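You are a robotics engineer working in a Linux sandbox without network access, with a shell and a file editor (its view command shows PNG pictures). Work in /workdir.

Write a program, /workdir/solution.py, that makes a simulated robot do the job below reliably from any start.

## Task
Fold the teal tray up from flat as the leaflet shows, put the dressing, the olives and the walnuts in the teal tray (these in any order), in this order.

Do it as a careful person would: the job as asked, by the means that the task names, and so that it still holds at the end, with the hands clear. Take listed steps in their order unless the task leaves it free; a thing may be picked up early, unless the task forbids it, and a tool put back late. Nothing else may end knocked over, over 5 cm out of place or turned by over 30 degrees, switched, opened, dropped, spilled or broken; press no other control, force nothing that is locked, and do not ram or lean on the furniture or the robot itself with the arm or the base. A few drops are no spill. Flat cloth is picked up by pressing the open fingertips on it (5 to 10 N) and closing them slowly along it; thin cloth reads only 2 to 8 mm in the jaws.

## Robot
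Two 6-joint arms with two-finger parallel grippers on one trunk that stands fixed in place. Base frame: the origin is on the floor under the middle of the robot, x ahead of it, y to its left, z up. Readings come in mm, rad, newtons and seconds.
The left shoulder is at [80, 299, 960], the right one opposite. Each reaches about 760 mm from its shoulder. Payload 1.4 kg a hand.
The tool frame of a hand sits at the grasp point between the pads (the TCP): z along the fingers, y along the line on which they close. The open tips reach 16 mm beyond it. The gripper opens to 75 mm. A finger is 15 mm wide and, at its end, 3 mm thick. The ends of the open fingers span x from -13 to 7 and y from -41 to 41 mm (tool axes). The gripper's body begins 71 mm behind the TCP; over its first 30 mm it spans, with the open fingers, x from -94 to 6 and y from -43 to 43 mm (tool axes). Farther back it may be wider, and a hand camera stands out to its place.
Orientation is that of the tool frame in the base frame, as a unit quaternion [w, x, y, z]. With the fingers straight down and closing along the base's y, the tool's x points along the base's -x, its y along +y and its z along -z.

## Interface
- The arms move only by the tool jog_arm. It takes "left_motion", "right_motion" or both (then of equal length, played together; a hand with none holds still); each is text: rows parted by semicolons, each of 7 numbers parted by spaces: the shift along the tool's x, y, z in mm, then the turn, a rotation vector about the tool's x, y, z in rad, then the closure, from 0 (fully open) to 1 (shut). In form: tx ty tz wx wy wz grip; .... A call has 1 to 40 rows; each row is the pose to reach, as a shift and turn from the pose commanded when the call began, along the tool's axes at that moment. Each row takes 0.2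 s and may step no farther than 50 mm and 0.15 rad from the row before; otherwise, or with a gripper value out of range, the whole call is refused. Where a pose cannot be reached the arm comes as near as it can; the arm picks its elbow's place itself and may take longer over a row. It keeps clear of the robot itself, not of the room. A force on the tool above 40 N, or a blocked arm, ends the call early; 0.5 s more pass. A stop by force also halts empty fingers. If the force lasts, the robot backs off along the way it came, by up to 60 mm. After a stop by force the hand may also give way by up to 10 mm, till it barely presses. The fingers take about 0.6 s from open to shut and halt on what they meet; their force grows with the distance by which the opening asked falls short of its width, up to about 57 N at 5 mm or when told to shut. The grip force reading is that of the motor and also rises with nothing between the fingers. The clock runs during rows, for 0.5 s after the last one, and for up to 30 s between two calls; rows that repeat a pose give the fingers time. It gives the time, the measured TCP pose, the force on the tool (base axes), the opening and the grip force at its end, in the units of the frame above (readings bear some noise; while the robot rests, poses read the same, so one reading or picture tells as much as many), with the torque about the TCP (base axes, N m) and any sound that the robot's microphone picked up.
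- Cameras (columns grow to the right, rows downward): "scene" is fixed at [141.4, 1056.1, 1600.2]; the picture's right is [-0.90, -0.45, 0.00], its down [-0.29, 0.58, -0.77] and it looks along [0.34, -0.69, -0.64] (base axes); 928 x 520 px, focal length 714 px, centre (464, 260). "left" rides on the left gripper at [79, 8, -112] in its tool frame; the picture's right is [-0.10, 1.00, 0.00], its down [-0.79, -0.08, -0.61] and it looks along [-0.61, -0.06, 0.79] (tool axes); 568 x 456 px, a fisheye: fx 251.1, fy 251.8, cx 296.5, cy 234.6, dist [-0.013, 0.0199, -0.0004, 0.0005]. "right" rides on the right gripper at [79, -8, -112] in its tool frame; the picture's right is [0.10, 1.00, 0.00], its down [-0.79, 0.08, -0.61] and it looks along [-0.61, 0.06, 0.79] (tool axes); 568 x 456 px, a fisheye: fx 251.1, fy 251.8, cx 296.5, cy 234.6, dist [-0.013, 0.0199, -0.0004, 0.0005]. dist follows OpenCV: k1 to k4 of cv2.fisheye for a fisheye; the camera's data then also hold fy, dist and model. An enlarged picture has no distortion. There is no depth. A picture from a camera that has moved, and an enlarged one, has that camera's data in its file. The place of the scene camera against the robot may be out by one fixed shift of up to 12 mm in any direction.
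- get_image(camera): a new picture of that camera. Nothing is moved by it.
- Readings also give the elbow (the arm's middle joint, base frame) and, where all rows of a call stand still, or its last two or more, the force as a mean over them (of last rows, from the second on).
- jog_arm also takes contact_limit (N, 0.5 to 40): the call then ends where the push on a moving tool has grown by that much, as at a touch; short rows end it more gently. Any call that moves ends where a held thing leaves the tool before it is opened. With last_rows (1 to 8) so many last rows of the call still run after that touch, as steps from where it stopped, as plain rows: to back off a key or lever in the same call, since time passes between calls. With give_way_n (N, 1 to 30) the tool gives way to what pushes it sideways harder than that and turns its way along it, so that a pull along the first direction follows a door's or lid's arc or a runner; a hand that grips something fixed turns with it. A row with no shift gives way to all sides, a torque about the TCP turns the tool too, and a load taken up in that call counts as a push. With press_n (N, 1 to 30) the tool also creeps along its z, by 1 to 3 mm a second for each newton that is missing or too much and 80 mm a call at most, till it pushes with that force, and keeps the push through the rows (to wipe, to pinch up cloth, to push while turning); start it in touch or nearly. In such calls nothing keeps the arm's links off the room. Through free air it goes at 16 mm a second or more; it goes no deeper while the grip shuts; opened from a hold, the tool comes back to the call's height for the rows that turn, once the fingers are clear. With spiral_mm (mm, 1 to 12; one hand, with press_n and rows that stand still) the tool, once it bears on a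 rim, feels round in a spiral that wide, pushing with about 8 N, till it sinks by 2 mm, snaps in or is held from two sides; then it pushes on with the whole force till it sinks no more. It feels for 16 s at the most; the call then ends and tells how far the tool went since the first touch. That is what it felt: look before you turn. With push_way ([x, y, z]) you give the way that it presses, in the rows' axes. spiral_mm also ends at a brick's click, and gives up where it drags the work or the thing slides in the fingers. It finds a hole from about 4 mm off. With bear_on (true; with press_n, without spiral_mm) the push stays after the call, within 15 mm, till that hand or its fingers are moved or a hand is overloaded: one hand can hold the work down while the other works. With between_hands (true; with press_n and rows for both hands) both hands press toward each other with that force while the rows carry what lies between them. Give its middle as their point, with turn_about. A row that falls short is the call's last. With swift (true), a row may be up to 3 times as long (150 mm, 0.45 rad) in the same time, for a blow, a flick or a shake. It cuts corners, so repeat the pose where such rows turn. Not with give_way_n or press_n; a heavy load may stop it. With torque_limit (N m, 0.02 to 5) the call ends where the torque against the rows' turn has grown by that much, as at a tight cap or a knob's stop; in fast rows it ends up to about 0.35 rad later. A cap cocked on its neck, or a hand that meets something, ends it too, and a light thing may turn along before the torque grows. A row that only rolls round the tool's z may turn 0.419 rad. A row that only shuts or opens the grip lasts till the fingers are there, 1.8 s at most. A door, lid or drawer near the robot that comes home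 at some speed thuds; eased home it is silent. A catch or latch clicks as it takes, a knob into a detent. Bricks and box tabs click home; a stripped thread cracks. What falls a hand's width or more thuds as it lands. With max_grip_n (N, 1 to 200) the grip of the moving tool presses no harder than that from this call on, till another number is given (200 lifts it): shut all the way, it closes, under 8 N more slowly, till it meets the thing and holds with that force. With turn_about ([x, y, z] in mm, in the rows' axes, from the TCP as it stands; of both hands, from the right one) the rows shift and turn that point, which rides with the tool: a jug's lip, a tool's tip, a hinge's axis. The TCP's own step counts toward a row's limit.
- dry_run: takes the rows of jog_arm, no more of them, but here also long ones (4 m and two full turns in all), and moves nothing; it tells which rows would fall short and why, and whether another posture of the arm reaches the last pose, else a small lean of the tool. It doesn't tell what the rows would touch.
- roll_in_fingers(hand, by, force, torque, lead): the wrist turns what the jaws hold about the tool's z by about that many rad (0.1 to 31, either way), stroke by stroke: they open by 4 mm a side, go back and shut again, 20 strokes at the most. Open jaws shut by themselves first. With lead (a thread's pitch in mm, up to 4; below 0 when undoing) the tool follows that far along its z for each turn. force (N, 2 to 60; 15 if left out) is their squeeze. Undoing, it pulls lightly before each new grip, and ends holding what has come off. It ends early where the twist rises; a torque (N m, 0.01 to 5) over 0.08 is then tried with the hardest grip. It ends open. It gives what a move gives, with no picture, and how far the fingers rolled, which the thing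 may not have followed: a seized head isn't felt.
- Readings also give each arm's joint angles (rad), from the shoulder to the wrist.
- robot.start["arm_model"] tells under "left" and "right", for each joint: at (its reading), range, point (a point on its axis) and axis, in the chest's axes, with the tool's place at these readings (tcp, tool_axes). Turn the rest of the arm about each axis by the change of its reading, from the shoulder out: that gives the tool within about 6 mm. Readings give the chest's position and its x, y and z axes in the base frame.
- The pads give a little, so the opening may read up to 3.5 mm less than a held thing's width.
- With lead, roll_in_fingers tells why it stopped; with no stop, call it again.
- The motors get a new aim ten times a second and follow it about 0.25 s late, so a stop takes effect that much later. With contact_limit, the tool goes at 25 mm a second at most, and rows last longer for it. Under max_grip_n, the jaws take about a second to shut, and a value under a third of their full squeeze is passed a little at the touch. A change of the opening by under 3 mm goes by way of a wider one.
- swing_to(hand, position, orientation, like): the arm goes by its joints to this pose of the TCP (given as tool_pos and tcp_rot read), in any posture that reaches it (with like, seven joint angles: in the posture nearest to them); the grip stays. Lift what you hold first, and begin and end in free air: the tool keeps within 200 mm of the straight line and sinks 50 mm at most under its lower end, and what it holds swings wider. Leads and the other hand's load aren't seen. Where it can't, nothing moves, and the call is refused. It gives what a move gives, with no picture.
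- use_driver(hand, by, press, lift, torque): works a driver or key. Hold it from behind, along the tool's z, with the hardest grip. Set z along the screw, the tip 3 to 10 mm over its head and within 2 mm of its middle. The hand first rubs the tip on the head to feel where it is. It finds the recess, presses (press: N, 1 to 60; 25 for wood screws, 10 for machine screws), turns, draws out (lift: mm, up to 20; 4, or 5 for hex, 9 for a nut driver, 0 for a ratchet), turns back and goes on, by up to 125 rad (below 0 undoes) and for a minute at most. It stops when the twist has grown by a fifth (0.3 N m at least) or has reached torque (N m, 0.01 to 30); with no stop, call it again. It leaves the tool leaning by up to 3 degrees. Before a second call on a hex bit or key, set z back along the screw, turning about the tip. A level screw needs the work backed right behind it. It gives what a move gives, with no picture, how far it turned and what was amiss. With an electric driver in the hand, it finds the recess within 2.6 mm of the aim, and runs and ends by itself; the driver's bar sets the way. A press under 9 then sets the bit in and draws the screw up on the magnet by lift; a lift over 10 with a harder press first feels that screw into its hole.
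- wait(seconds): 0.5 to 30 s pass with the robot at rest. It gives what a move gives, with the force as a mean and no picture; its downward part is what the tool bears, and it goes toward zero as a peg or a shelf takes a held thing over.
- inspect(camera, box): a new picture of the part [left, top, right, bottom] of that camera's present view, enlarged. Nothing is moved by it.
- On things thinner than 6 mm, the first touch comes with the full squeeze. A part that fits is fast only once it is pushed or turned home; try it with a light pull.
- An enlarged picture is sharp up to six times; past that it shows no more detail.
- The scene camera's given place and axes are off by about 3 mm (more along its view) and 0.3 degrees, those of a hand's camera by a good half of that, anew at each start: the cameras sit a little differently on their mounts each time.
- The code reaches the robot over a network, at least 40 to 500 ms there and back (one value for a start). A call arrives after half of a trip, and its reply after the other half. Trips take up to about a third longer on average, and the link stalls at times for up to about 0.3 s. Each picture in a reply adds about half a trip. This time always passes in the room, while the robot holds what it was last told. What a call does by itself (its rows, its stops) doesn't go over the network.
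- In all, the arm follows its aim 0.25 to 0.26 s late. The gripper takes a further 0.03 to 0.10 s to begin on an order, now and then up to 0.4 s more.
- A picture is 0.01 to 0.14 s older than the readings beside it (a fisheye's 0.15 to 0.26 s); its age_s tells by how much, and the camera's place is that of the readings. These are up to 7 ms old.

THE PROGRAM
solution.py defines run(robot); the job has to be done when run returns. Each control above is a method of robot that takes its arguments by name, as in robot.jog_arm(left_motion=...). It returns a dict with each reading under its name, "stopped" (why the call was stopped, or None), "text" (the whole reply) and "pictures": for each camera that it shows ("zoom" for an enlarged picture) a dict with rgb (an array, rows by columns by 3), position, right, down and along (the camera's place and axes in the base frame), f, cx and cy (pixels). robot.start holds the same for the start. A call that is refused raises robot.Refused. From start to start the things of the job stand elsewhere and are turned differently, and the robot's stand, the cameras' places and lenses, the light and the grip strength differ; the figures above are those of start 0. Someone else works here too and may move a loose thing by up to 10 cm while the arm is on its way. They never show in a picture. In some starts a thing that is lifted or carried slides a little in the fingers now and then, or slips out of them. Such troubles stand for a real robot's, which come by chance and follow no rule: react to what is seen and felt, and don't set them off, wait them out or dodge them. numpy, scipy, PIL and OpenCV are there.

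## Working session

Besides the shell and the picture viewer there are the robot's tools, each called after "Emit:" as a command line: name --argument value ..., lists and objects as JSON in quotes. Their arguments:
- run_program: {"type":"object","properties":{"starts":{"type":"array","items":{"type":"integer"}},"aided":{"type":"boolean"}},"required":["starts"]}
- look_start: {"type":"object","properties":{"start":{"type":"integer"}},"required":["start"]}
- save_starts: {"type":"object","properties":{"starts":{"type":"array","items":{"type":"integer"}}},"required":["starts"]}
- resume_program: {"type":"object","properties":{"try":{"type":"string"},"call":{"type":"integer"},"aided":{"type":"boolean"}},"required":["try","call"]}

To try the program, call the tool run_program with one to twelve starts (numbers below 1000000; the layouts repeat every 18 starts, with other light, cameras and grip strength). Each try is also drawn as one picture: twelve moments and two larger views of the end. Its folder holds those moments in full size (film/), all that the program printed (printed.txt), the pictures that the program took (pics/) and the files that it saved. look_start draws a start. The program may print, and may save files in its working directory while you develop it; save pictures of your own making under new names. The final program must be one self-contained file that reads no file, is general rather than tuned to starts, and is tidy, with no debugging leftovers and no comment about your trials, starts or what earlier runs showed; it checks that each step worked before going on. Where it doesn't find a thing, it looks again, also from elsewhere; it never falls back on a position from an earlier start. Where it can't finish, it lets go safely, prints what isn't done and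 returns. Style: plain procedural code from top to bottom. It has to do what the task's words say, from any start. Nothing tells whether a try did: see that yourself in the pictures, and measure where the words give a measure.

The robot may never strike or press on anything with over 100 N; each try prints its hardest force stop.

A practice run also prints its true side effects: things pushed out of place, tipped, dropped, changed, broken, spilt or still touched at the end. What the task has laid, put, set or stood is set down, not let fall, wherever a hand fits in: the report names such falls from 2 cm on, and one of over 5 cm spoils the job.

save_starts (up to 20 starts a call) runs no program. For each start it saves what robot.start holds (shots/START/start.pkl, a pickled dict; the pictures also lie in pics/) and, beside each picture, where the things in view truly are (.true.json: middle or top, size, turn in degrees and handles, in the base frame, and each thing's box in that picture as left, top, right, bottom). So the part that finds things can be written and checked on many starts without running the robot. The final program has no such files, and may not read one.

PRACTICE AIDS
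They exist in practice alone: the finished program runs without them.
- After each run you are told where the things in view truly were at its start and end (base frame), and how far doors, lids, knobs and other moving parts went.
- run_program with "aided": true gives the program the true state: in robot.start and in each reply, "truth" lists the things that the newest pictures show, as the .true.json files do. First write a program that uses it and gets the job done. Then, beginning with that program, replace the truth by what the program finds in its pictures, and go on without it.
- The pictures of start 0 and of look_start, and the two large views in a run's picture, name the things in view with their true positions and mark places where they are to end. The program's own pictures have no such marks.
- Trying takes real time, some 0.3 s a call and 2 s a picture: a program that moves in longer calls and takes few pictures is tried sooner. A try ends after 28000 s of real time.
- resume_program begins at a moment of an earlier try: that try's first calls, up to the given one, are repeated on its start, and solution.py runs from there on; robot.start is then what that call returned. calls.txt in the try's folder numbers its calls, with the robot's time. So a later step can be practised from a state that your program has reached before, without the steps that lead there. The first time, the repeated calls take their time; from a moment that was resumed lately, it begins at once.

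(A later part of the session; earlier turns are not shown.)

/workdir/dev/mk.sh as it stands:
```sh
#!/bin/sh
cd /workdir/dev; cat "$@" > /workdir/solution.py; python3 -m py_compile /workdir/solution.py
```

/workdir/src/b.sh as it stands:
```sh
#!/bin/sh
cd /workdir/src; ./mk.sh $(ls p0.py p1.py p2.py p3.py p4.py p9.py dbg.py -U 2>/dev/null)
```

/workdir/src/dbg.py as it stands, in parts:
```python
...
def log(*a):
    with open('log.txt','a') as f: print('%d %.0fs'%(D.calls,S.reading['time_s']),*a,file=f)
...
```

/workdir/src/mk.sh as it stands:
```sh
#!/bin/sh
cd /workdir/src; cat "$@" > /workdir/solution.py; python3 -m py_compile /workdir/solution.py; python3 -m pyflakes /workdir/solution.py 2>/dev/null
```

```bash
cd /workdir; cat > lb.sh <<'E'
#!/bin/sh
# very brief log
for d in "$@"; do echo "== $d"; grep -e STEP -e '  !' -e BAD -e FAIL -e ' slide' -e ' goal' -e ' mark' -e None /workdir/runs/$d/log.txt | sed -e 's/ est W.*TRUE//' -e 's/out of reach, approached as far as the arm can: row [0-9]*//' | cut -c1-170; done
E
chmod +x lb.sh; ./lb.sh 065_start0 065_start5 065_start15 065_start10
```

```text
== 065_start0
3 4s goal 356.0 463.0 166.45 (541 275 y82 t0) W -0 -0
5 7s slide [ -81. -109.   -0.] 8.83983908781319 (541 275 y82 t0) W -0 -0
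17 25s slide [-17. -14.  -0.] 11.256857384452445 (480 182 y80 t0) W 0 0
33 51s slide [-4.  2. -0.] 0.8248813292464945 (466 167 y90 t0) W 0 0
54 80s   ! ["right hand  (row 17: the arm can't take that pose from this posture; short by 8.0 mm and 0.0 rad"]
57 85s   ! ["right hand  (row 1: the arm can't take that pose from this posture; short by 7.0 mm and 0.07 rad)"]
62 93s STEP crease_wall ('wall', -1) (488 169 y97 t0) W 24 1
83 122s   ! ["right hand  (row 4: the arm can't take that pose from this posture; short by 14.0 mm and 0.0 rad)"]
86 126s STEP crease_wall ('wall', 1) (487 167 y96 t0) W 25 27
98 138s    look l 23 0.97 BAD d7 [  62. -103.    2.] [ 1. -1.] 
100 140s    look l 30 0.98 BAD d6 [ 60. -98.   3.] [ 1. -1.] 
113 166s STEP raise_wall ('wall', -1) (487 167 y96 t0) W 84 27
132 198s   ! ["right hand  (row 5: the arm can't take that pose from this posture; short by 4.0 mm and 0.017 rad"]
134 200s STEP raise_wall ('wall', 1) (487 167 y96 t0) W 84 85
135 205s mark bring [-63.  -4.  -0.] -19.944542082871862 (487 167 y96 t0) W 84 85
149 222s mark bring [ 4. -2. -0.] -0.8033573045061928 (423 165 y76 t0) W 84 85
184 278s STEP tuck_ear ('ear', 1, 1) (425 164 y76 t0) W 84 86 |-0 96 o1 t1 i-0 |-0 -0 o0 t0 i-0
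213 324s STEP tuck_ear ('ear', 1, -1) (424 164 y75 t0) W 84 85 |96 96 o0 t1 i-0 |-0 -0 o0 t0 i-0
214 328s mark bring [ 1. -1. -0.] 180.3863284043523 (424 164 y75 t0) W 84 85 |96 96 o0 t1 i-0 |-0 -0 o0 t0 i-0
230 355s mark bring [-1. -9. -0.] 0.9724050860903617 (424 173 y75 t0) W 84 86 |96 96 o0 t1 i-0 |-0 -0 o1 t0 i-0
262 414s STEP tuck_ear ('ear', 1, 1) (422 173 y75 t0) W 85 84 |-0 96 o1 t0 i-0 |96 95 o0 t1 i-0
291 461s STEP tuck_ear ('ear', 1, -1) (426 173 y74 t0) W 86 84 |92 96 o1 t0 i-0 |96 95 o0 t1 i-0
292 465s mark bring [ 1. -9. -0.] 1.5344810393148123 (426 173 y74 t0) W 86 84 |92 96 o1 t0 i-0 |96 95 o0 t1 i-0
310 500s STEP crease_flap ('outer', 1) (424 173 y74 t0) W 85 84 |91 96 o29 t1 i1 |96 95 o0 t1 i-0
344 556s   ! ['heard: click']
353 570s STEP roll_flap ('outer', 1) (422 173 y74 t0) W 86 90 |89 89 o89 t90 i88 |96 95 o0 t1 i-0
354 574s mark bring [ 4. -9. -0.] 182.19086711274946 (422 173 y74 t0) W 86 90 |89 89 o89 t90 i88 |96 95 o0 t1 i-0
370 601s mark bring [-1. -8. -0.] 0.6182728621622005 (425 176 y76 t0) W 86 91 |89 89 o89 t90 i88 |96 95 o1 t1 i0
395 649s STEP crease_flap ('outer', 1) (424 177 y75 t0) W 90 91 |95 96 o29 t1 i1 |89 89 o89 t90 i89
422 694s   ! ['heard: click']
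431 707s STEP roll_flap ('outer', 1) (426 175 y75 t0) W 90 90 |89 89 o89 t87 i92 |89 89 o89 t90 i89
433 714s mark dressing (426 175 y75 t0) W 90 90 |89 89 o89 t87 i92 |89 89 o89 t90 i89
449 742s mark olives (427 176 y75 t0) W 90 90 |89 89 o89 t87 i92 |89 89 o89 t90 i89
465 768s mark walnuts (427 176 y75 t0) W 90 90 |89 89 o89 t87 i92 |89 89 o89 t90 i89
== 065_start5
3 4s goal 160.0 345 172.38781559228937 (330 266 y109 t0) W -0 -0
5 6s slide [ 15. -95.   0.] -17.148849565875935 (330 266 y109 t0) W -0 -0
15 22s slide [  4. -22.   0.] -16.7030347124645 (342 190 y109 t0) W 0 0
32 52s slide [  9. -10.   0.] -7.7516266488169805 (336 178 y100 t0) W 0 0
49 79s slide [ 6. -6.  0.] -4.273452335342455 (338 174 y97 t0) W 0 0
75 124s STEP crease_wall ('wall', -1) (341 173 y98 t0) W 29 6
97 158s STEP crease_wall ('wall', 1) (340 172 y97 t0) W 33 23
119 196s STEP raise_wall ('wall', -1) (340 173 y97 t0) W 86 23
128 210s   ! ['stopped in row 16 (left hand): the force on the tool passed its limit at 40 N (the readings are from after the stop); the commanded pose is now the me']
135 218s STEP raise_wall ('wall', 1) (347 174 y100 t0) W 85 25
158 258s STEP raise_wall ('wall', 1) (348 173 y101 t0) W 85 88 |-1 -11 o0 t1 i-0 |-1 -11 o0 t1 i-0
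159 262s mark bring [ 2. -2.  0.] -23.307984439373385 (348 173 y101 t0) W 85 88 |-1 -11 o0 t1 i-0 |-1 -11 o0 t1 i-0
171 279s mark bring [ 1. -7.  0.] 0.6435338478105308 (349 170 y76 t0) W 85 88 |-1 -11 o0 t1 i-0 |-1 -11 o1 t1 i-0
197 330s STEP tuck_ear ('ear', 1, 1) (349 171 y76 t0) W 85 88 |-1 100 o1 t1 i-0 |-1 -11 o1 t1 i-0
222 377s STEP tuck_ear ('ear', 1, -1) (352 172 y75 t0) W 86 88 |96 99 o1 t1 i-0 |-1 -11 o1 t1 i-0
223 381s mark bring [-1. -1. -0.] 182.24045224944757 (352 172 y75 t0) W 86 88 |96 99 o1 t1 i-0 |-1 -11 o1 t1 i-0
239 409s mark bring [-1. -8.  0.] 0.5028817940080899 (351 177 y77 t0) W 86 88 |96 99 o1 t1 i-0 |-0 -11 o1 t1 i-0
267 467s STEP tuck_ear ('ear', 1, 1) (350 178 y77 t0) W 88 86 |-11 98 o1 t1 i-0 |99 96 o1 t1 i-0
291 512s STEP tuck_ear ('ear', 1, -1) (351 178 y76 t0) W 88 86 |97 97 o1 t1 i-0 |99 96 o1 t1 i-0
292 517s mark bring [-0. -7.  0.] 0.7484769248439846 (351 178 y76 t0) W 88 86 |97 97 o1 t1 i-0 |99 96 o1 t1 i-0
310 552s STEP crease_flap ('outer', 1) (351 178 y76 t0) W 88 86 |96 97 o22 t1 i1 |99 96 o0 t1 i-0
335 600s   ! ['heard: click']
344 615s STEP roll_flap ('outer', 1) (349 178 y75 t0) W 88 90 |89 89 o89 t88 i92 |99 96 o0 t1 i-0
345 619s mark bring [ 2. -6.  0.] 182.1110592083068 (349 178 y75 t0) W 88 90 |89 89 o89 t88 i92 |99 96 o0 t1 i-0
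361 647s mark bring [ -2. -10.   0.] 0.7307352727353873 (352 184 y77 t0) W 88 90 |89 89 o89 t88 i92 |99 96 o1 t1 i92
386 697s STEP crease_flap ('outer', 1) (351 184 y76 t0) W 90 91 |96 99 o23 t1 i1 |89 89 o89 t88 i92
411 744s   ! ['heard: click']
420 759s STEP roll_flap ('outer', 1) (353 183 y75 t0) W 90 90 |89 90 o89 t88 i91 |89 89 o89 t88 i92
422 766s mark olives (353 183 y75 t0) W 90 90 |89 90 o89 t88 i91 |89 89 o89 t88 i92
426 772s    jar olives true [ 338. -179.  828.] seen-prior None seen-true None
432 780s    jar olives true [ 338. -179.  828.] seen-prior None seen-true None
450 812s mark dressing (353 185 y75 t0) W 90 90 |89 90 o89 t88 i91 |89 89 o89 t88 i92
466 843s mark walnuts (353 185 y75 t0) W 90 90 |89 89 o89 t88 i91 |89 89 o89 t88 i92
== 065_start15
3 5s goal 304.0 411.0 140 (482 46 y129 t0) W -0 -0
5 8s slide [-72.  93.  -0.] -36.58703285858775 (482 46 y129 t0) W -0 -0
17 27s slide [-24.  18.  -0.] -37.10359836149826 (435 122 y129 t0) W 1 0
34 57s slide [-3. -7. -0.] -1.4648585320644685 (412 146 y94 t0) W 1 0
60 100s STEP crease_wall ('wall', -1) (415 146 y94 t0) W 30 1
84 135s STEP crease_wall ('wall', 1) (412 148 y95 t0) W 33 24
109 174s STEP raise_wall ('wall', -1) (412 149 y95 t0) W 83 24
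132 212s STEP raise_wall ('wall', 1) (413 149 y96 t0) W 83 90 |-1 -17 o0 t1 i-0 |-1 -17 o0 t1 i-0
133 216s mark bring [-36. -10.  -0.] -18.017938218244836 (413 149 y96 t0) W 83 90 |-1 -17 o0 t1 i-0 |-1 -17 o0 t1 i-0
151 238s mark bring [ 1. -5. -0.] 0.05975475555000287 (374 140 y77 t0) W 83 90 |-1 -17 o1 t1 i-0 |-1 -17 o-0 t1 i-0
167 263s    look l 80 0.90 BAD d8 [130.  84.  53.] [-0.  0.] 
179 289s STEP tuck_ear ('ear', 1, 1) (376 138 y77 t0) W 83 89 |-1 94 o1 t1 i-0 |-1 -17 o0 t1 i-0
212 341s STEP tuck_ear ('ear', 1, -1) (380 139 y76 t0) W 84 89 |92 94 o1 t1 i-0 |-1 -17 o0 t1 i-0
213 345s mark bring [-5. -3. -0.] 181.01638502292644 (380 139 y76 t0) W 84 89 |92 94 o1 t1 i-0 |-1 -17 o0 t1 i-0
227 371s mark bring [-2. -4. -0.] 1.3676885768826423 (375 140 y76 t0) W 83 90 |92 94 o0 t1 i-0 |-1 -17 o1 t1 i-0
259 432s STEP tuck_ear ('ear', 1, 1) (374 141 y76 t0) W 90 84 |-17 97 o1 t1 i-0 |94 92 o0 t1 i-0
284 477s STEP tuck_ear ('ear', 1, -1) (374 141 y75 t0) W 89 84 |94 96 o1 t1 i-0 |94 92 o0 t1 i-0
285 481s mark bring [ 0. -5. -0.] 1.9395470026227315 (374 141 y75 t0) W 89 84 |94 96 o1 t1 i-0 |94 92 o0 t1 i-0
303 516s STEP crease_flap ('outer', 1) (374 142 y75 t0) W 89 84 |94 96 o28 t1 i1 |94 92 o0 t1 i-0
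328 561s   ! ['heard: click']
337 576s STEP roll_flap ('outer', 1) (373 141 y74 t0) W 89 90 |89 89 o89 t87 i92 |94 92 o0 t1 i-0
338 580s mark bring [ 3. -4.  0.] 183.2376986660239 (373 141 y74 t0) W 89 90 |89 89 o89 t87 i92 |94 92 o0 t1 i-0
354 607s mark bring [-4. -5. -0.] 1.0181582483425018 (378 144 y77 t0) W 89 91 |89 89 o89 t87 i92 |94 92 o0 t1 i92
379 657s STEP crease_flap ('outer', 1) (378 144 y76 t0) W 91 90 |92 93 o29 t1 i1 |89 89 o89 t87 i92
404 702s   ! ['heard: click']
413 717s STEP roll_flap ('outer', 1) (379 143 y76 t0) W 91 90 |89 89 o89 t88 i90 |89 89 o89 t87 i92
415 724s mark walnuts (379 143 y76 t0) W 91 90 |89 89 o89 t88 i90 |89 89 o89 t87 i92
431 753s mark olives (379 144 y76 t0) W 91 90 |89 89 o89 t88 i90 |89 89 o89 t87 i92
447 784s mark dressing (379 144 y76 t0) W 91 90 |89 89 o89 t88 i90 |89 89 o89 t87 i92
== 065_start10
3 4s goal 160.0 345 140 (375 18 y94 t0) W -0 -0
5 8s slide [-32. 126.  -0.] -2.4777946124769272 (375 18 y94 t0) W -0 -0
13 22s   ! ['stopped in row 2 (left hand): the force on the tool passed its limit at 40 N (the readings are from after the stop); the commanded pose is now the mea']
19 29s slide [-18.  27.  -0.] -4.007304977744383 (361 117 y95 t0) W 0 0
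31 45s slide [-7.  4. -0.] -4.7311145047055305 (350 140 y96 t0) W 0 0
50 75s   ! ['right hand  (row 20: the arm would meet the other arm; short by 8.0 mm and 0.0 rad)']
58 90s STEP crease_wall ('wall', -1) (350 140 y96 t0) W 0 1
72 110s   ! ['right hand  (row 20: the arm would meet the other arm; short by 4.0 mm and 0.0 rad)']
80 124s STEP crease_wall ('wall', -1) (351 139 y96 t0) W 0 1
106 162s STEP crease_wall ('wall', -1) (351 139 y96 t0) W 0 1
120 182s   ! ['right hand  (row 19: the arm would meet the other arm; short by 4.0 mm and 0.0 rad)']
128 196s STEP crease_wall ('wall', -1) (351 139 y96 t0) W 0 0
```

```bash
cd /workdir; ls; wc -l src/*.py; cat b.sh mk.sh lb.sh lg.sh; cat src/p0.py
```

```text
__pycache__
dev
lb.sh
lg.sh
mont.py
pics
runs
shots
solution.py
src
src_bak1
start0
   63 src/dbg.py
   17 src/mkr.py
    8 src/off.py
  289 src/p0.py
  355 src/p1.py
  267 src/p2.py
  186 src/p3.py
   94 src/p4.py
   25 src/p9.py
   11 src/t_edge.py
   16 src/t_jar.py
   21 src/t_level.py
   23 src/t_lid.py
    9 src/t_look.py
   13 src/t_start.py
   11 src/t_tip.py
   24 src/vl.py
 1432 total
#!/bin/sh
# very brief log
for d in "$@"; do echo "== $d"; grep -e STEP -e '  !' -e BAD -e FAIL -e ' slide' -e ' goal' -e ' mark' -e None /workdir/runs/$d/log.txt | sed -e 's/ est W.*TRUE//' -e 's/out of reach, approached as far as the arm can: row [0-9]*//' | cut -c1-170; done
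#!/bin/sh
# brief log: no good looks
for d in "$@"; do echo "== $d"; grep -v -e "look [lr] [0-9]* [01]\.[0-9]*  d" -e " short {" /workdir/runs/$d/log.txt | cut -c1-200; done
"""Fold the teal tray up from its flat blank, then stand the three jars in it.

Lengths are in mm, angles in degrees, forces in N; a pose is a 4 x 4 matrix.
The tray's frame lies on the table under the middle of its floor: u runs along
the tray to the robot's left, v across it toward the robot, z up.  The hands are
soft and not quite where they read, so each keeps its own estimate of that
frame, renewed through its own camera just before it touches anything.
"""
import re
from types import SimpleNamespace

import cv2
import numpy as np
from scipy.ndimage import median_filter
from scipy.optimize import least_squares
from scipy.spatial.transform import Rotation

TABLE = 740.0                       # height of the table top
CARD = 1.5                          # thickness of the card
JARS = {'dressing': 88, 'olives': 76, 'walnuts': 62}        # their heights
JAR_RADIUS, LID, BOARD = 23.3, 14, 12                       # a lid's depth, the board's thickness
HANDS = ('left', 'right')
OTHER = {'left': 'right', 'right': 'left'}
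END = {'left': 1, 'right': -1}      # the sign of u on each hand's side
FAR, NEAR = ('wall', -1), ('wall', 1)
WALLS = [FAR, NEAR]                 # a crease is named by its kind and the signs of its u and v
EARS = [('ear', end, side) for end in (1, -1) for side in (1, -1)]
FLAPS = [(kind, end) for end in (1, -1) for kind in ('outer', 'top', 'inner')]
OUTER = ('outer', 1)                # the first crease of the flap on the left
GRASP = 20                          # how far under its top a jar is held
JOINTS = [0, 1, 3, 4, 5, 6]         # those of the seven readings that move
STIFFNESS = np.array([400, 400, 400, 17, 15, 11]) * 1000.0     # N mm per rad
HEEL = np.array([4, 0, 16.5])       # lowest corner of a leaning fingertip
TIP = np.array([-2.5, 0, 16.5])     # middle of the fingertip's end
HOLD = np.array([0, 0, -3.0])       # where a held jar's axis passes between the pads

S = SimpleNamespace()               # the robot and what is known of the room


# ---------------------------------------------------------------- geometry

def vec(*values):
    return np.array(values, float)


def cos_sin(degrees):
    return np.cos(np.radians(degrees)), np.sin(np.radians(degrees))


def rotation(vector):
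    return cv2.Rodrigues(np.array(vector, float))[0]


def rotation_vector(matrix):
    return Rotation.from_matrix(matrix).as_rotvec()


def rot_x(degrees):
    return rotation([np.radians(degrees), 0, 0])


def rot_y(degrees):
    return rotation([0, np.radians(degrees), 0])


def rot_z(degrees):
    return rotation([0, 0, np.radians(degrees)])


def pose(position=(0, 0, 0), axes=np.eye(3)):
    result = np.eye(4)
    result[:3, :3], result[:3, 3] = axes, position
    return result


def inv(matrix):
    return np.linalg.inv(matrix)


def apply(frame, points):
    return np.asarray(points, float) @ frame[:3, :3].T + frame[:3, 3]


def turned_about(point, axes):
    point = np.asarray(point, float)
    return pose(point - axes @ point, axes)


def raised(frame, height):
    return pose([0, 0, height]) @ frame


def on_table(x, y, yaw):
    return pose([x, y, TABLE], rot_z(yaw))


def yaw_of(frame):
    return np.degrees(np.arctan2(frame[1, 0], frame[0, 0]))


def gap_between(a, b):
    """Distance (mm) and angle (rad) from one pose to another."""
    return (np.linalg.norm(b[:3, 3] - a[:3, 3]),
            np.linalg.norm(rotation_vector(a[:3, :3].T @ b[:3, :3])))


def blend(a, b, part):
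    turn = rotation_vector(a[:3, :3].T @ b[:3, :3])
    return pose(a[:3, 3] + (b[:3, 3] - a[:3, 3]) * part, a[:3, :3] @ rotation(turn * part))


def lean(azimuth, tilt):
    """Tool axes with the fingers tilted from straight down toward an azimuth, camera beneath."""
    return rot_z(azimuth) @ rot_y(-tilt) @ np.diag([-1.0, 1.0, -1.0])


def from_end(hand, tilt):
    """Tool axes, in the tray's frame, of a hand that leans in from its own end."""
    return lean(90 + 90 * END[hand], tilt)


def placed(position, axes, point):
    """The tool pose that puts a point of the tool at a position."""
    return pose(np.asarray(position, float) - axes @ point, axes)


# -------------------------------------------------------------------- arms

def read_arm(model, chest):
    axes = np.array(model['axis'])[JOINTS]
    tool_axes = Rotation.from_matrix(np.array(model['tool_axes']).T).as_matrix()
    return SimpleNamespace(
        at=np.array(model['at'])[JOINTS], limits=np.array(model['range'])[JOINTS],
        points=np.array(model['point'])[JOINTS] + chest,
        axes=axes / np.linalg.norm(axes, axis=1, keepdims=True),
        tool=pose(np.array(model['tcp']) + chest, tool_axes))


def forward(hand, joints):
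    """The tool pose at these joint angles, with a point on each joint's axis and its direction."""
    arm, moved, points, axes = S.arm[hand], np.eye(4), [], []
    for point, axis, change in zip(arm.points, arm.axes, joints - arm.at):
        points.append(apply(moved, point))
        axes.append(moved[:3, :3] @ axis)
        moved = turned_about(points[-1], rotation(axes[-1] * change)) @ moved
    return moved @ arm.tool, np.array(points), np.array(axes)


def trued(hand, tool, sign=1):
    """A tool pose as read, turned about its tip by what the hand was seen to be askew; or back."""
    tip = apply(tool, TIP)
    return turned_about(tip, rotation(sign * rot_z(azimuth_to(hand, tip)) @ S.skew[hand])) @ tool


def solve_joints(hand, target):
    """Joint angles for a tool pose, and by how much they miss it."""
    target = trued(hand, target, -1)
    joints = np.array(S.reading[hand + '_joint angles'])[JOINTS]
    for _ in range(60):
        tool, points, axes = forward(hand, joints)
        error = np.r_[target[:3, 3] - tool[:3, 3],
                      200 * rotation_vector(target[:3, :3] @ tool[:3, :3].T)]
        if np.linalg.norm(error) < 0.05:
            break
        slope = np.r_[np.cross(axes, tool[:3, 3] - points).T, 200 * axes.T]
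        change = np.linalg.solve(slope.T @ slope + 25 * np.eye(6), slope.T @ error)
        change *= min(1, 0.4 / np.abs(change).max())
        joints = np.clip(joints + change, *S.arm[hand].limits.T)
    return joints, np.linalg.norm(error)


def in_reach(hand, target, elbow=0.4):
    joints, miss = solve_joints(hand, target)
    return miss < 1 and joints[2] > elbow


def loaded(hand, target, force, point):
    """The command that leaves the soft arm at a pose while a tool point pushes with a force."""
    joints, _ = solve_joints(hand, target)
    tool, points, axes = forward(hand, joints)
    torque = np.cross(axes, apply(tool, point) - points) @ force
    return forward(hand, joints + torque / STIFFNESS)[0] @ inv(tool) @ target


def azimuth_to(hand, position):
    way = np.asarray(position)[:2] - S.arm[hand].points[0, :2]
    return np.degrees(np.arctan2(way[1], way[0]))


def lifted(hand, height):
    """The hand's pose raised by a height, and drawn toward the shoulder as far as reach demands."""
    target = raised(S.command[hand], height)
    back = pose([*-10 * vec(*cos_sin(azimuth_to(hand, target[:3, 3]))), 0])
    for _ in range(12):
        if in_reach(hand, target, 0.3):
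            break
        target = back @ target
    return target


def took(reply):
    if 'left_tool_pos' in reply:
        S.reading = reply
    S.clicks += 'click' in reply['text']
    note('reply', reply)
    return reply


def as_read(hand):
    w, x, y, z = S.reading[hand + '_tcp_rot']
    return pose(S.reading[hand + '_tool_pos'], Rotation.from_quat([x, y, z, w]).as_matrix())


def measured(hand):
    return trued(hand, as_read(hand))


def finger_gap(hand):
    return S.reading[hand + '_finger_gap']


def dwell(seconds):
    took(S.robot.wait(seconds=seconds))


def play(rows, **options):
    """Send rows of (pose, closure) for one or both hands; False if they were cut short."""
    count, first = len(next(iter(rows.values()))), 0
    while first < count:
        last = first + 1
        while last < min(count, first + 40) and all(
                gap_between(S.command[hand], rows[hand][last][0])[1] < 1.2 for hand in rows):
            last += 1
        motions = {}
        for hand in rows:
            lines = []
            for target, closure in rows[hand][first:last]:
                change = inv(trued(hand, S.command[hand], -1)) @ trued(hand, target, -1)
                lines.append('%.2f %.2f %.2f %.5f %.5f %.5f %.3f' % (
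                    *change[:3, 3], *rotation_vector(change[:3, :3]), closure))
            motions[hand + '_motion'] = '; '.join(lines)
        reply = took(S.robot.jog_arm(**motions, **options))
        short = re.search(r'out of reach.*?row (\d+)', reply['text'])
        for hand in rows:
            row = min(last, first + int(short.group(1))) if short else last
            S.command[hand], S.closure[hand] = rows[hand][row - 1]
            if reply['stopped']:
                S.command[hand] = measured(hand)
        if short or reply['stopped']:
            return False
        first = last
    return True


def move(paths, step=49, hold=0, **options):
    """Take hands through poses, or (pose, closure) pairs, in rows of at most step mm."""
    rows = {hand: [(S.command[hand], S.closure[hand])] for hand in paths}
    for index in range(max(map(len, paths.values()))):
        legs, count = {}, 1
        for hand, path in paths.items():
            start, goal = rows[hand][-1], path[min(index, len(path) - 1)]
            legs[hand] = start, goal if isinstance(goal, tuple) else (goal, start[1])
            distance, angle = gap_between(start[0], legs[hand][1][0])
            count = max(count, int(np.ceil(max(distance / step, angle / 0.14))))
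        for part in np.arange(1, count + 1) / count:
            for hand, (start, goal) in legs.items():
                rows[hand].append((blend(start[0], goal[0], part),
                                   start[1] + (goal[1] - start[1]) * part))
    return play({hand: r[1:] + r[-1:] * hold for hand, r in rows.items()}, **options)


def glide(hand, *path, closure=None, speed=45):
    """A free move through poses that starts and ends softly; speed is in mm a row."""
    path = [S.command[hand], *path]
    gaps = [gap_between(a, b) for a, b in zip(path, path[1:])]
    along = np.cumsum([0] + [max(distance, 330 * angle, 1e-3) for distance, angle in gaps])
    count, rows = int(np.ceil(along[-1] * 1.5 / speed)) + 1, []
    for part in np.arange(1, count + 1) / count:
        done = along[-1] * part * part * (3 - 2 * part)
        i = min(np.searchsorted(along, done, 'right') - 1, len(gaps) - 1)
        rows.append((blend(path[i], path[i + 1], (done - along[i]) / (along[i + 1] - along[i])),
                     S.closure[hand] if closure is None else closure))
    return move({hand: rows}, hold=2)


def set_fingers(hand, closure, hold=2, **options):
    return move({hand: [(S.command[hand], closure)]}, hold=hold, **options)

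cat: b.sh: No such file or directory
cat: mk.sh: No such file or directory
```

```bash
cd /workdir; cat src/p1.py
```

```text
# ---------------------------------------------------------- seeing the tray

def hinge(point, axis, degrees):
    return turned_about([*point, CARD / 2], rotation(vec(*axis) * np.radians(degrees)))


def panels(angles):
    """Each panel's pose in the tray's frame at these crease angles, and its outline when flat."""
    result = [(np.eye(4), [(105.3, 46), (-105.3, 46), (-105.3, -46), (105.3, -46)])]
    ear = [(103, 48.3), (141, 48.3), (145, 52.3), (145, 70.5), (120, 85.5), (103, 86.5)]
    flap = [('outer', [(105.3, 47), (147.4, 47), (147.4, -47), (105.3, -47)]),
            ('top', [(147.4, 44), (152.1, 44), (152.1, -44), (147.4, -44)]),
            ('inner', [(152.1, 44), (192.8, 41), (192.8, -41), (152.1, -44)])]
    for side in (1, -1):
        wall = hinge((0, 46 * side), (side, 0, 0), angles.get(('wall', side), 0))
        result.append((wall, np.multiply([(103, 46), (103, 88), (-103, 88), (-103, 46)], (1, side))))
        for end in (1, -1):
            crease = hinge((103 * end, 0), (0, -end, 0), angles.get(('ear', end, side), 0))
            result.append((wall @ crease, np.multiply(ear, (end, side))))
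    for end in (1, -1):
        frame = np.eye(4)
        for name, outline in flap:
            frame = frame @ hinge((outline[0][0] * end, 0), (0, -end, 0), angles.get((name, end), 0))
            result.append((frame, np.multiply(outline, (end, 1))))
    return [(frame, np.array(outline, float)) for frame, outline in result]


def outline_samples():
    """Points round each flat panel, the directions along and out of its edge, and its number."""
    points, along, outward, numbers = [], [], [], []
    for number, (_, outline) in enumerate(panels({})):
        for a, b in zip(outline, np.roll(outline, -1, 0)):
            length = np.linalg.norm(b - a)
            if length < 6:
                continue
            way = (b - a) / length
            normal = vec(way[1], -way[0])
            normal *= np.sign(normal @ (a - outline.mean(0)))
            for distance in np.linspace(2, length - 2, max(2, int(length / 4))):
                points.append([*(a + way * distance), CARD / 2])
                along.append([*way, 0])
                outward.append([*normal, 0])
                numbers.append(number)
    return np.array(points), np.array(along), np.array(outward), np.array(numbers)


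OUTLINE = outline_samples()


def prepare(picture):
    """A picture with its camera's pose and the masks that the searches use."""
    rgb = picture['rgb'].astype(np.float32)
    red, green, blue = cv2.split(cv2.GaussianBlur(rgb, (0, 0), 1.0))
    teal = (green > np.minimum(1.28 * red + 5, red + 40)) & (blue > 0.95 * red + 3) & (blue < 1.08 * green)
    light = ~teal & (green > max(0.3 * np.percentile(green, 90), 0.75 * np.median(np.r_[0, green[teal]])))
    axes = np.stack([picture['right'], picture['down'], picture['along']], 1)
    return SimpleNamespace(
        lens=picture, pose=pose(picture['position'], Rotation.from_matrix(axes).as_matrix()),
        rgb=cv2.GaussianBlur(rgb, (0, 0), 0.6),
        teal=teal.astype(np.float32), light=light.astype(np.float32))


def take_picture(camera):
    view = prepare(took(S.robot.get_image(camera=camera))['pictures'][camera])
    if camera in HANDS:
        view.pose = measured(camera) @ inv(as_read(camera)) @ view.pose
    return view


def project(view, points):
    x, y, z = np.moveaxis(apply(inv(view.pose), points), -1, 0)
    lens = view.lens
    if lens.get('model') == 'fisheye':
        radius = np.hypot(x, y) + 1e-9
        angle = np.arctan2(radius, z)
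        scale = angle * np.polyval([*lens['dist'][::-1], 1], angle ** 2) / radius
    else:
        scale = 1 / np.maximum(z, 1)
    return np.stack([lens['cx'] + lens['f'] * x * scale,
                     lens['cy'] + lens.get('fy', lens['f']) * y * scale], -1)


def sample(image, pixels):
    return cv2.remap(image, pixels.astype(np.float32), None, cv2.INTER_LINEAR)


def silhouette(view, tray, angles):
    mask = np.zeros(view.teal.shape, np.uint8)
    for frame, outline in panels(angles):
        rim = np.linspace(outline, np.roll(outline, -1, 0), 8, endpoint=False, axis=1).reshape(-1, 2)
        for z in (0, CARD):
            pixels = project(view, apply(tray @ frame, np.c_[rim, np.full(len(rim), z)]))
            cv2.fillPoly(mask, [np.clip(pixels * 16, -3e4, 3e4).astype(np.int32)], 1, shift=4)
    return mask.astype(np.float32)


def panel_points(tray, angles, points, numbers):
    frames = np.array([tray @ frame for frame, _ in panels(angles)])[numbers]
    return np.einsum('nij,nj->ni', frames[:, :3, :3], points) + frames[:, :3, 3]


def match_edges(view, tray, angles, reach):
    """Points on the model's silhouette, each with the teal edge found across it within reach."""
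    points, along, outward, numbers = OUTLINE
    world = panel_points(tray, angles, points, numbers)
    pixels = project(view, world)
    along, outward, upward = (project(view, panel_points(tray, angles, points + way, numbers)) - pixels
                              for way in (along, outward, vec(0, 0, 1)))
    normals = np.c_[along[:, 1], -along[:, 0]] / (np.linalg.norm(along, axis=1, keepdims=True) + 1e-9)
    normals *= np.sign((normals * outward).sum(1, keepdims=True))
    face = np.sign((normals * upward).sum(1, keepdims=True)) * CARD / 2
    points, pixels = points + face * [0, 0, 1], pixels + face * upward

    mask = silhouette(view, tray, angles)
    scale = view.lens['f'] / np.linalg.norm(world - view.pose[:3, 3], axis=1)
    keep = (sample(mask, (pixels - 4 * normals)[None])[0] > 0.5) & (apply(inv(view.pose), world)[:, 2] > 10)
    for distance in (2.5, 4, 6):
        keep &= sample(mask, (pixels + normals * distance * np.maximum(1, 0.8 * scale)[:, None])[None])[0] < 0.01
    points, numbers, pixels, normals = points[keep], numbers[keep], pixels[keep], normals[keep]
    if not keep.any():
        return points, numbers, pixels, normals

    margin = max(3, round(2.5 * np.median(scale[keep])))
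    offsets = np.arange(-reach - margin - 2, reach + margin + 2.1)
    lines = pixels[:, None] + offsets[:, None] * normals[:, None]
    teal, colour = sample(view.teal, lines) > 0.5, sample(view.rgb, lines)
    red, green = colour[..., 0], colour[..., 1]
    i = np.arange(margin + 2, len(offsets) - margin - 2)
    inner, outer = i - margin, i + margin
    rise = red[:, outer] - red[:, inner]
    is_edge = (teal[:, inner] & teal[:, inner - 1] & ~teal[:, outer] & ~teal[:, outer + 1]
               & (rise > np.minimum(0.45 * red[:, inner] + 6, 55))
               & (green[:, outer] > 0.8 * green[:, inner]))
    score = np.minimum(red[:, i + 1] - red[:, i - 1], rise) / (red[:, outer] + 1)
    score *= is_edge * (1 - 0.5 * np.abs(offsets[i]) / reach)
    around, line = i[score.argmax(1), None] + np.arange(-2, 3), np.arange(len(points))[:, None]
    weight = np.maximum(red[line, around + 1] - red[line, around - 1], 0) ** 2 + 1e-6
    pixels = pixels + normals * ((weight * offsets[around]).sum(1) / weight.sum(1))[:, None]
    keep = score.max(1) > 0.08
    return points[keep], numbers[keep], pixels[keep], normals[keep]


def fit_tray(view, guess, angles, free=(), slack=25):
    """Fit the tray's pose, and within some slack the crease angles named in free, to a picture."""
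    spread = np.r_[30, 30, 10, 0.08, 0.08, 0.2, [slack] * len(free)]

    def state(x):
        x = x * spread
        return (pose(x[:3]) @ turned_about(guess[:3, 3], rotation(x[3:6])) @ guess,
                {**angles, **{name: angles.get(name, 0) + d for name, d in zip(free, x[6:])}})

    def misses(x):
        return ((project(view, panel_points(*state(x), points, numbers)) - pixels) * normals).sum(1)

    x, unit = np.zeros(len(spread)), np.eye(len(spread))
    for reach in (40, 30, 20, 12, 8, 5, 4, 3):
        points, numbers, pixels, normals = match_edges(view, *state(x), reach)
        if len(points) < 8:
            return SimpleNamespace(tray=guess, angles=angles, edges=0, overlap=0)
        miss = misses(x)
        slope = np.stack([(misses(x + 1e-3 * way) - miss) / 1e-3 for way in unit], 1)
        change = np.zeros(len(x))
        for width in np.maximum(0.7, reach / vec(1, 2, 4, 5, 5)):
            weight = 1 / (2 * width * (1 + ((miss + slope @ change) / width) ** 2)) ** 2
            normal = slope.T @ (slope * weight[:, None]) + unit
            change = np.linalg.solve(normal, -slope.T @ (weight * miss) - x)
        x = x + change
    tray, fitted = state(x)
    mask = silhouette(view, tray, fitted)
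    band = cv2.dilate(mask, np.ones((31, 31), np.uint8)) - mask
    right = (mask * view.teal).sum()
    wrong = (mask * view.light).sum() + (band * view.teal).sum()
    return SimpleNamespace(tray=tray, angles=fitted, edges=int((np.abs(misses(x)) < 1.5).sum()),
                           overlap=right / (right + wrong + 1))


def scan_creases(view, tray, angles, free):
    """The angles with each free crease set where the tray's shape covers teal clearly better, if it does."""
    gain = view.teal - view.light
    for name in free:
        trials = [angles] + [{**angles, name: angle} for angle in range(-60 * (name[0] == 'ear'), 101, 10)]
        scores = np.array([(silhouette(view, tray, trial) * gain).sum() for trial in trials])
        if scores.max() > scores[0] + 150:
            angles = trials[scores.argmax()]
    return angles


def search_tray(view, centre, angles, span, turn):
    """The pose, within a span and a turn of centre, where the tray's shape covers teal best."""
    card = panel_points(np.eye(4), angles, OUTLINE[0] - 6 * OUTLINE[2], OUTLINE[3])[::4]
    hull = cv2.convexHull(card[:, :2].astype(np.float32))[:, 0]
    ways = np.stack(cos_sin(np.arange(0, 360, 10)), 1)
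    ring = np.c_[np.r_[hull + 35 * hull / np.linalg.norm(hull, axis=1, keepdims=True),
                       ways * (np.abs(hull).max(0) + 70)], np.zeros(len(hull) + len(ways))]
    steps = np.arange(-span, span + 1, 15.0)
    places = np.stack(np.meshgrid(steps, steps, 0), -1).reshape(-1, 1, 3)
    gain, best = cv2.GaussianBlur(view.teal - view.light, (0, 0), 3), (-np.inf, centre)
    for yaw in np.arange(-turn, turn + 1, 10):
        inside, outside = (project(view, apply(centre, places + p @ rot_z(yaw).T)) for p in (card, ring))
        score = sample(gain, inside).mean(1) - sample(view.teal, outside).mean(1)
        if score.max() > best[0]:
            best = score.max(), centre @ pose(places[score.argmax(), 0], rot_z(yaw))
    return best[1]


def levelling(view, tray):
    """The correction of a camera's pose that brings the tray it sees flat onto the table."""
    wrist = view.pose[:3, 3]
    turn = turned_about(wrist, rotation(np.cross(tray[:3, 2], [0, 0, 1])))
    return raised(turn, TABLE - apply(turn, tray[:3, 3])[2])


def find_table_edge(view, tray):
    """The x of the table's front edge, or the nearest x seen if the table runs on past it."""
    x, y = np.meshgrid(np.arange(120, tray[0, 3] - 60, 2), np.arange(-260, 261, 10))
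    best, edge = 0.2, None
    for slope in np.arange(-0.1, 0.11, 0.02):
        pixels = project(view, np.stack([x + slope * y, tray[1, 3] + y, TABLE + 0 * x], -1))
        blue = sample(view.rgb[..., 2], pixels)
        seen = (sample(np.ones_like(view.teal), pixels) > 0.99) & (blue > 3)
        step = np.log((blue[:, 8:] + 8) / (blue[:, :-8] + 8)) * seen[:, :-8]
        step = np.convolve(np.median(step, 0), np.ones(5) / 5, 'same')
        if step.max() > best:
            best, edge = step.max(), x[0, step.argmax() + 4]
    return x[0, seen.mean(0).round().argmax()] if edge is None else edge


def at(hand, position, axes, point=HEEL):
    """The tool pose that puts a tool point at a position in the tray's frame."""
    return S.tray[hand] @ placed(position, axes, point)


def pushing(hand, position, axes, force, point=HEEL):
    return loaded(hand, at(hand, position, axes, point), S.tray[hand][:3, :3] @ force, point)


def tip_in_tray(hand, point=HEEL):
    return apply(inv(S.tray[hand]) @ measured(hand), point)


def quality(fit):
    return fit.overlap + fit.edges / 2000


def well_seen(fit, overlap=0.9):
    return (fit.edges >= 35 and fit.overlap > overlap
            and fit.tray[2, 2] > 0.975 and abs(fit.tray[2, 3] - TABLE) < 35)


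def look(hand, free=(), span=0):
    """Renew a hand's estimate of the tray and of the free crease angles; True if it saw them.

    With a span the tray is also searched for that far from where it was thought to be."""
    S.command[hand] = measured(hand)
    view, guesses = take_picture(hand), [S.tray[hand]]
    if span:
        guesses.append(search_tray(view, S.tray[hand], S.angles, span, 40))
    loose, slack = (free, 25) if free else ([name for name in S.angles if S.angles[name]], 3)
    fit = max((fit_tray(view, guess, S.angles, loose, slack) for guess in guesses), key=quality)
    scanned = scan_creases(view, fit.tray, fit.angles, free)
    if scanned is not fit.angles:
        fit = max(fit, fit_tray(view, fit.tray, scanned, free), key=quality)
    note('look', hand, view, free, fit)
    if not well_seen(fit, S.least_overlap):
        return False
    tip, tilt = apply(measured(hand), TIP), np.cross(fit.tray[:3, 2], [0, 0, 1])
    S.skew[hand] = S.skew[hand] + rot_z(-azimuth_to(hand, tip)) @ tilt
    S.tray[hand] = turned_about(tip, rotation(tilt)) @ fit.tray
    S.command[hand] = measured(hand)
    S.angles.update({name: fit.angles[name] for name in free})
    return True


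def arrive(hand, position, axes, point=HEEL, within=4, closure=None, span=0):
    """Bring a tool point to a position in the tray's frame, correcting by eye."""
    for _ in range(4):
        glide(hand, at(hand, position, axes, point), closure=closure)
        seen = look(hand, span=span)
        if np.linalg.norm(tip_in_tray(hand, point) - position) < within:
            break
    return seen


# ---------------------------------------------------------- seeing the jars

def lid_blobs(view, name):
    """Outlines of the patches that have a lid's colour, at several degrees of strictness."""
    red, green, blue = cv2.split(view.rgb + 4)
    if name == 'dressing':
        colour, levels = np.minimum(blue / green, blue / red / 1.2), (1.05, 1.2)
    elif name == 'olives':
        colour, levels = red / green * (blue > 0.45 * green), (1.9, 2.5)
    else:
        bright = (red > 0.45 * np.percentile(green, 90)) & (red > 0.97 * green) & (green > 0.55 * red)
        colour, levels = (green - blue) / red * bright, (0.34, 0.39, 0.45, 0.52)
    for level in levels:
        mask = cv2.morphologyEx((colour > level).astype(np.uint8), cv2.MORPH_OPEN, np.ones((3, 3), np.uint8))
        for contour in cv2.findContours(mask, cv2.RETR_EXTERNAL, cv2.CHAIN_APPROX_NONE)[0]:
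            hull = cv2.convexHull(contour)
            if cv2.contourArea(contour) > max(60, 0.8 * cv2.contourArea(hull)):
                yield contour[:, 0].astype(float)


def sharpen_outline(view, blob):
    """Shift each point of an outline to where the colour changes fastest; also gives that change."""
    normals = (np.roll(blob, 3, 0) - np.roll(blob, -3, 0)) @ [[0, 1], [-1, 0]]
    normals /= np.linalg.norm(normals, axis=1, keepdims=True) + 1e-9
    normals *= np.sign((normals * (blob - blob.mean(0))).sum())
    offsets = np.arange(-3, 4.1, 0.5)
    colour = sample(view.rgb, blob[:, None] + offsets[:, None] * normals[:, None])
    change = np.linalg.norm(colour[:, 2:] - colour[:, :-2], axis=2)
    weight = np.maximum(change - 0.6 * change.max(1, keepdims=True), 0) + 1e-6
    shift = median_filter(weight @ offsets[1:-1] / weight.sum(1), 7, mode='wrap')
    return blob + shift[:, None] * normals, np.percentile(change.max(1), 35)


def sight_line(view, pixel):
    x, y = (pixel - [view.lens['cx'], view.lens['cy']]) / view.lens['f']
    radius = np.hypot(x, y) + 1e-9
    z = radius / np.tan(radius) if view.lens.get('model') == 'fisheye' else 1
    return view.pose[:3, :3] @ [x, y, z]


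def fit_lid(view, blob, height):
    """The middle of a level lid, near a height, whose outline fits a blob; and the misfit in mm."""
    ways = np.stack(cos_sin(np.arange(0, 360, 15)), 1)
    rim = np.c_[JAR_RADIUS * np.stack(cos_sin(np.arange(0, 360, 6)), 1), np.zeros(60)]
    extent = (blob @ ways.T).max(0)
    eye, line = view.pose[:3, 3], sight_line(view, blob.mean(0))
    start = eye + line * (height - 4 - eye[2]) / min(line[2], -0.05)
    scale = np.linalg.norm(start - eye) / view.lens['f']

    def misses(centre):
        top, skirt = ((project(view, centre + rim - [0, 0, drop]) @ ways.T).max(0) for drop in (0, LID))
        beyond = extent - np.clip(extent, top, np.maximum(top, skirt))
        return np.r_[beyond, (centre[2] - height) / 8]

    if not 0.4 < np.ptp(blob, axis=0).max() * scale / (2 * JAR_RADIUS) < 2:
        return start, np.inf
    result = least_squares(misses, start, loss='soft_l1', f_scale=0.7)
    return result.x, np.sqrt(np.mean(result.fun ** 2)) * scale


def find_lid(view, name, foot=TABLE + BOARD):
    """Where the middle of a jar's lid is, or None if the picture does not show it whole."""
    height, best = foot + JARS[name], (1.5, None)
    for blob in lid_blobs(view, name):
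        outline, contrast = sharpen_outline(view, blob)
        centre, misfit = fit_lid(view, outline, height)
        note('lid', name, centre, misfit, contrast)
        if misfit < best[0] and contrast > 12 and abs(centre[2] - height) < 35 and S.edge < centre[0] < 900:
            best = misfit, centre
    return best[1]
```

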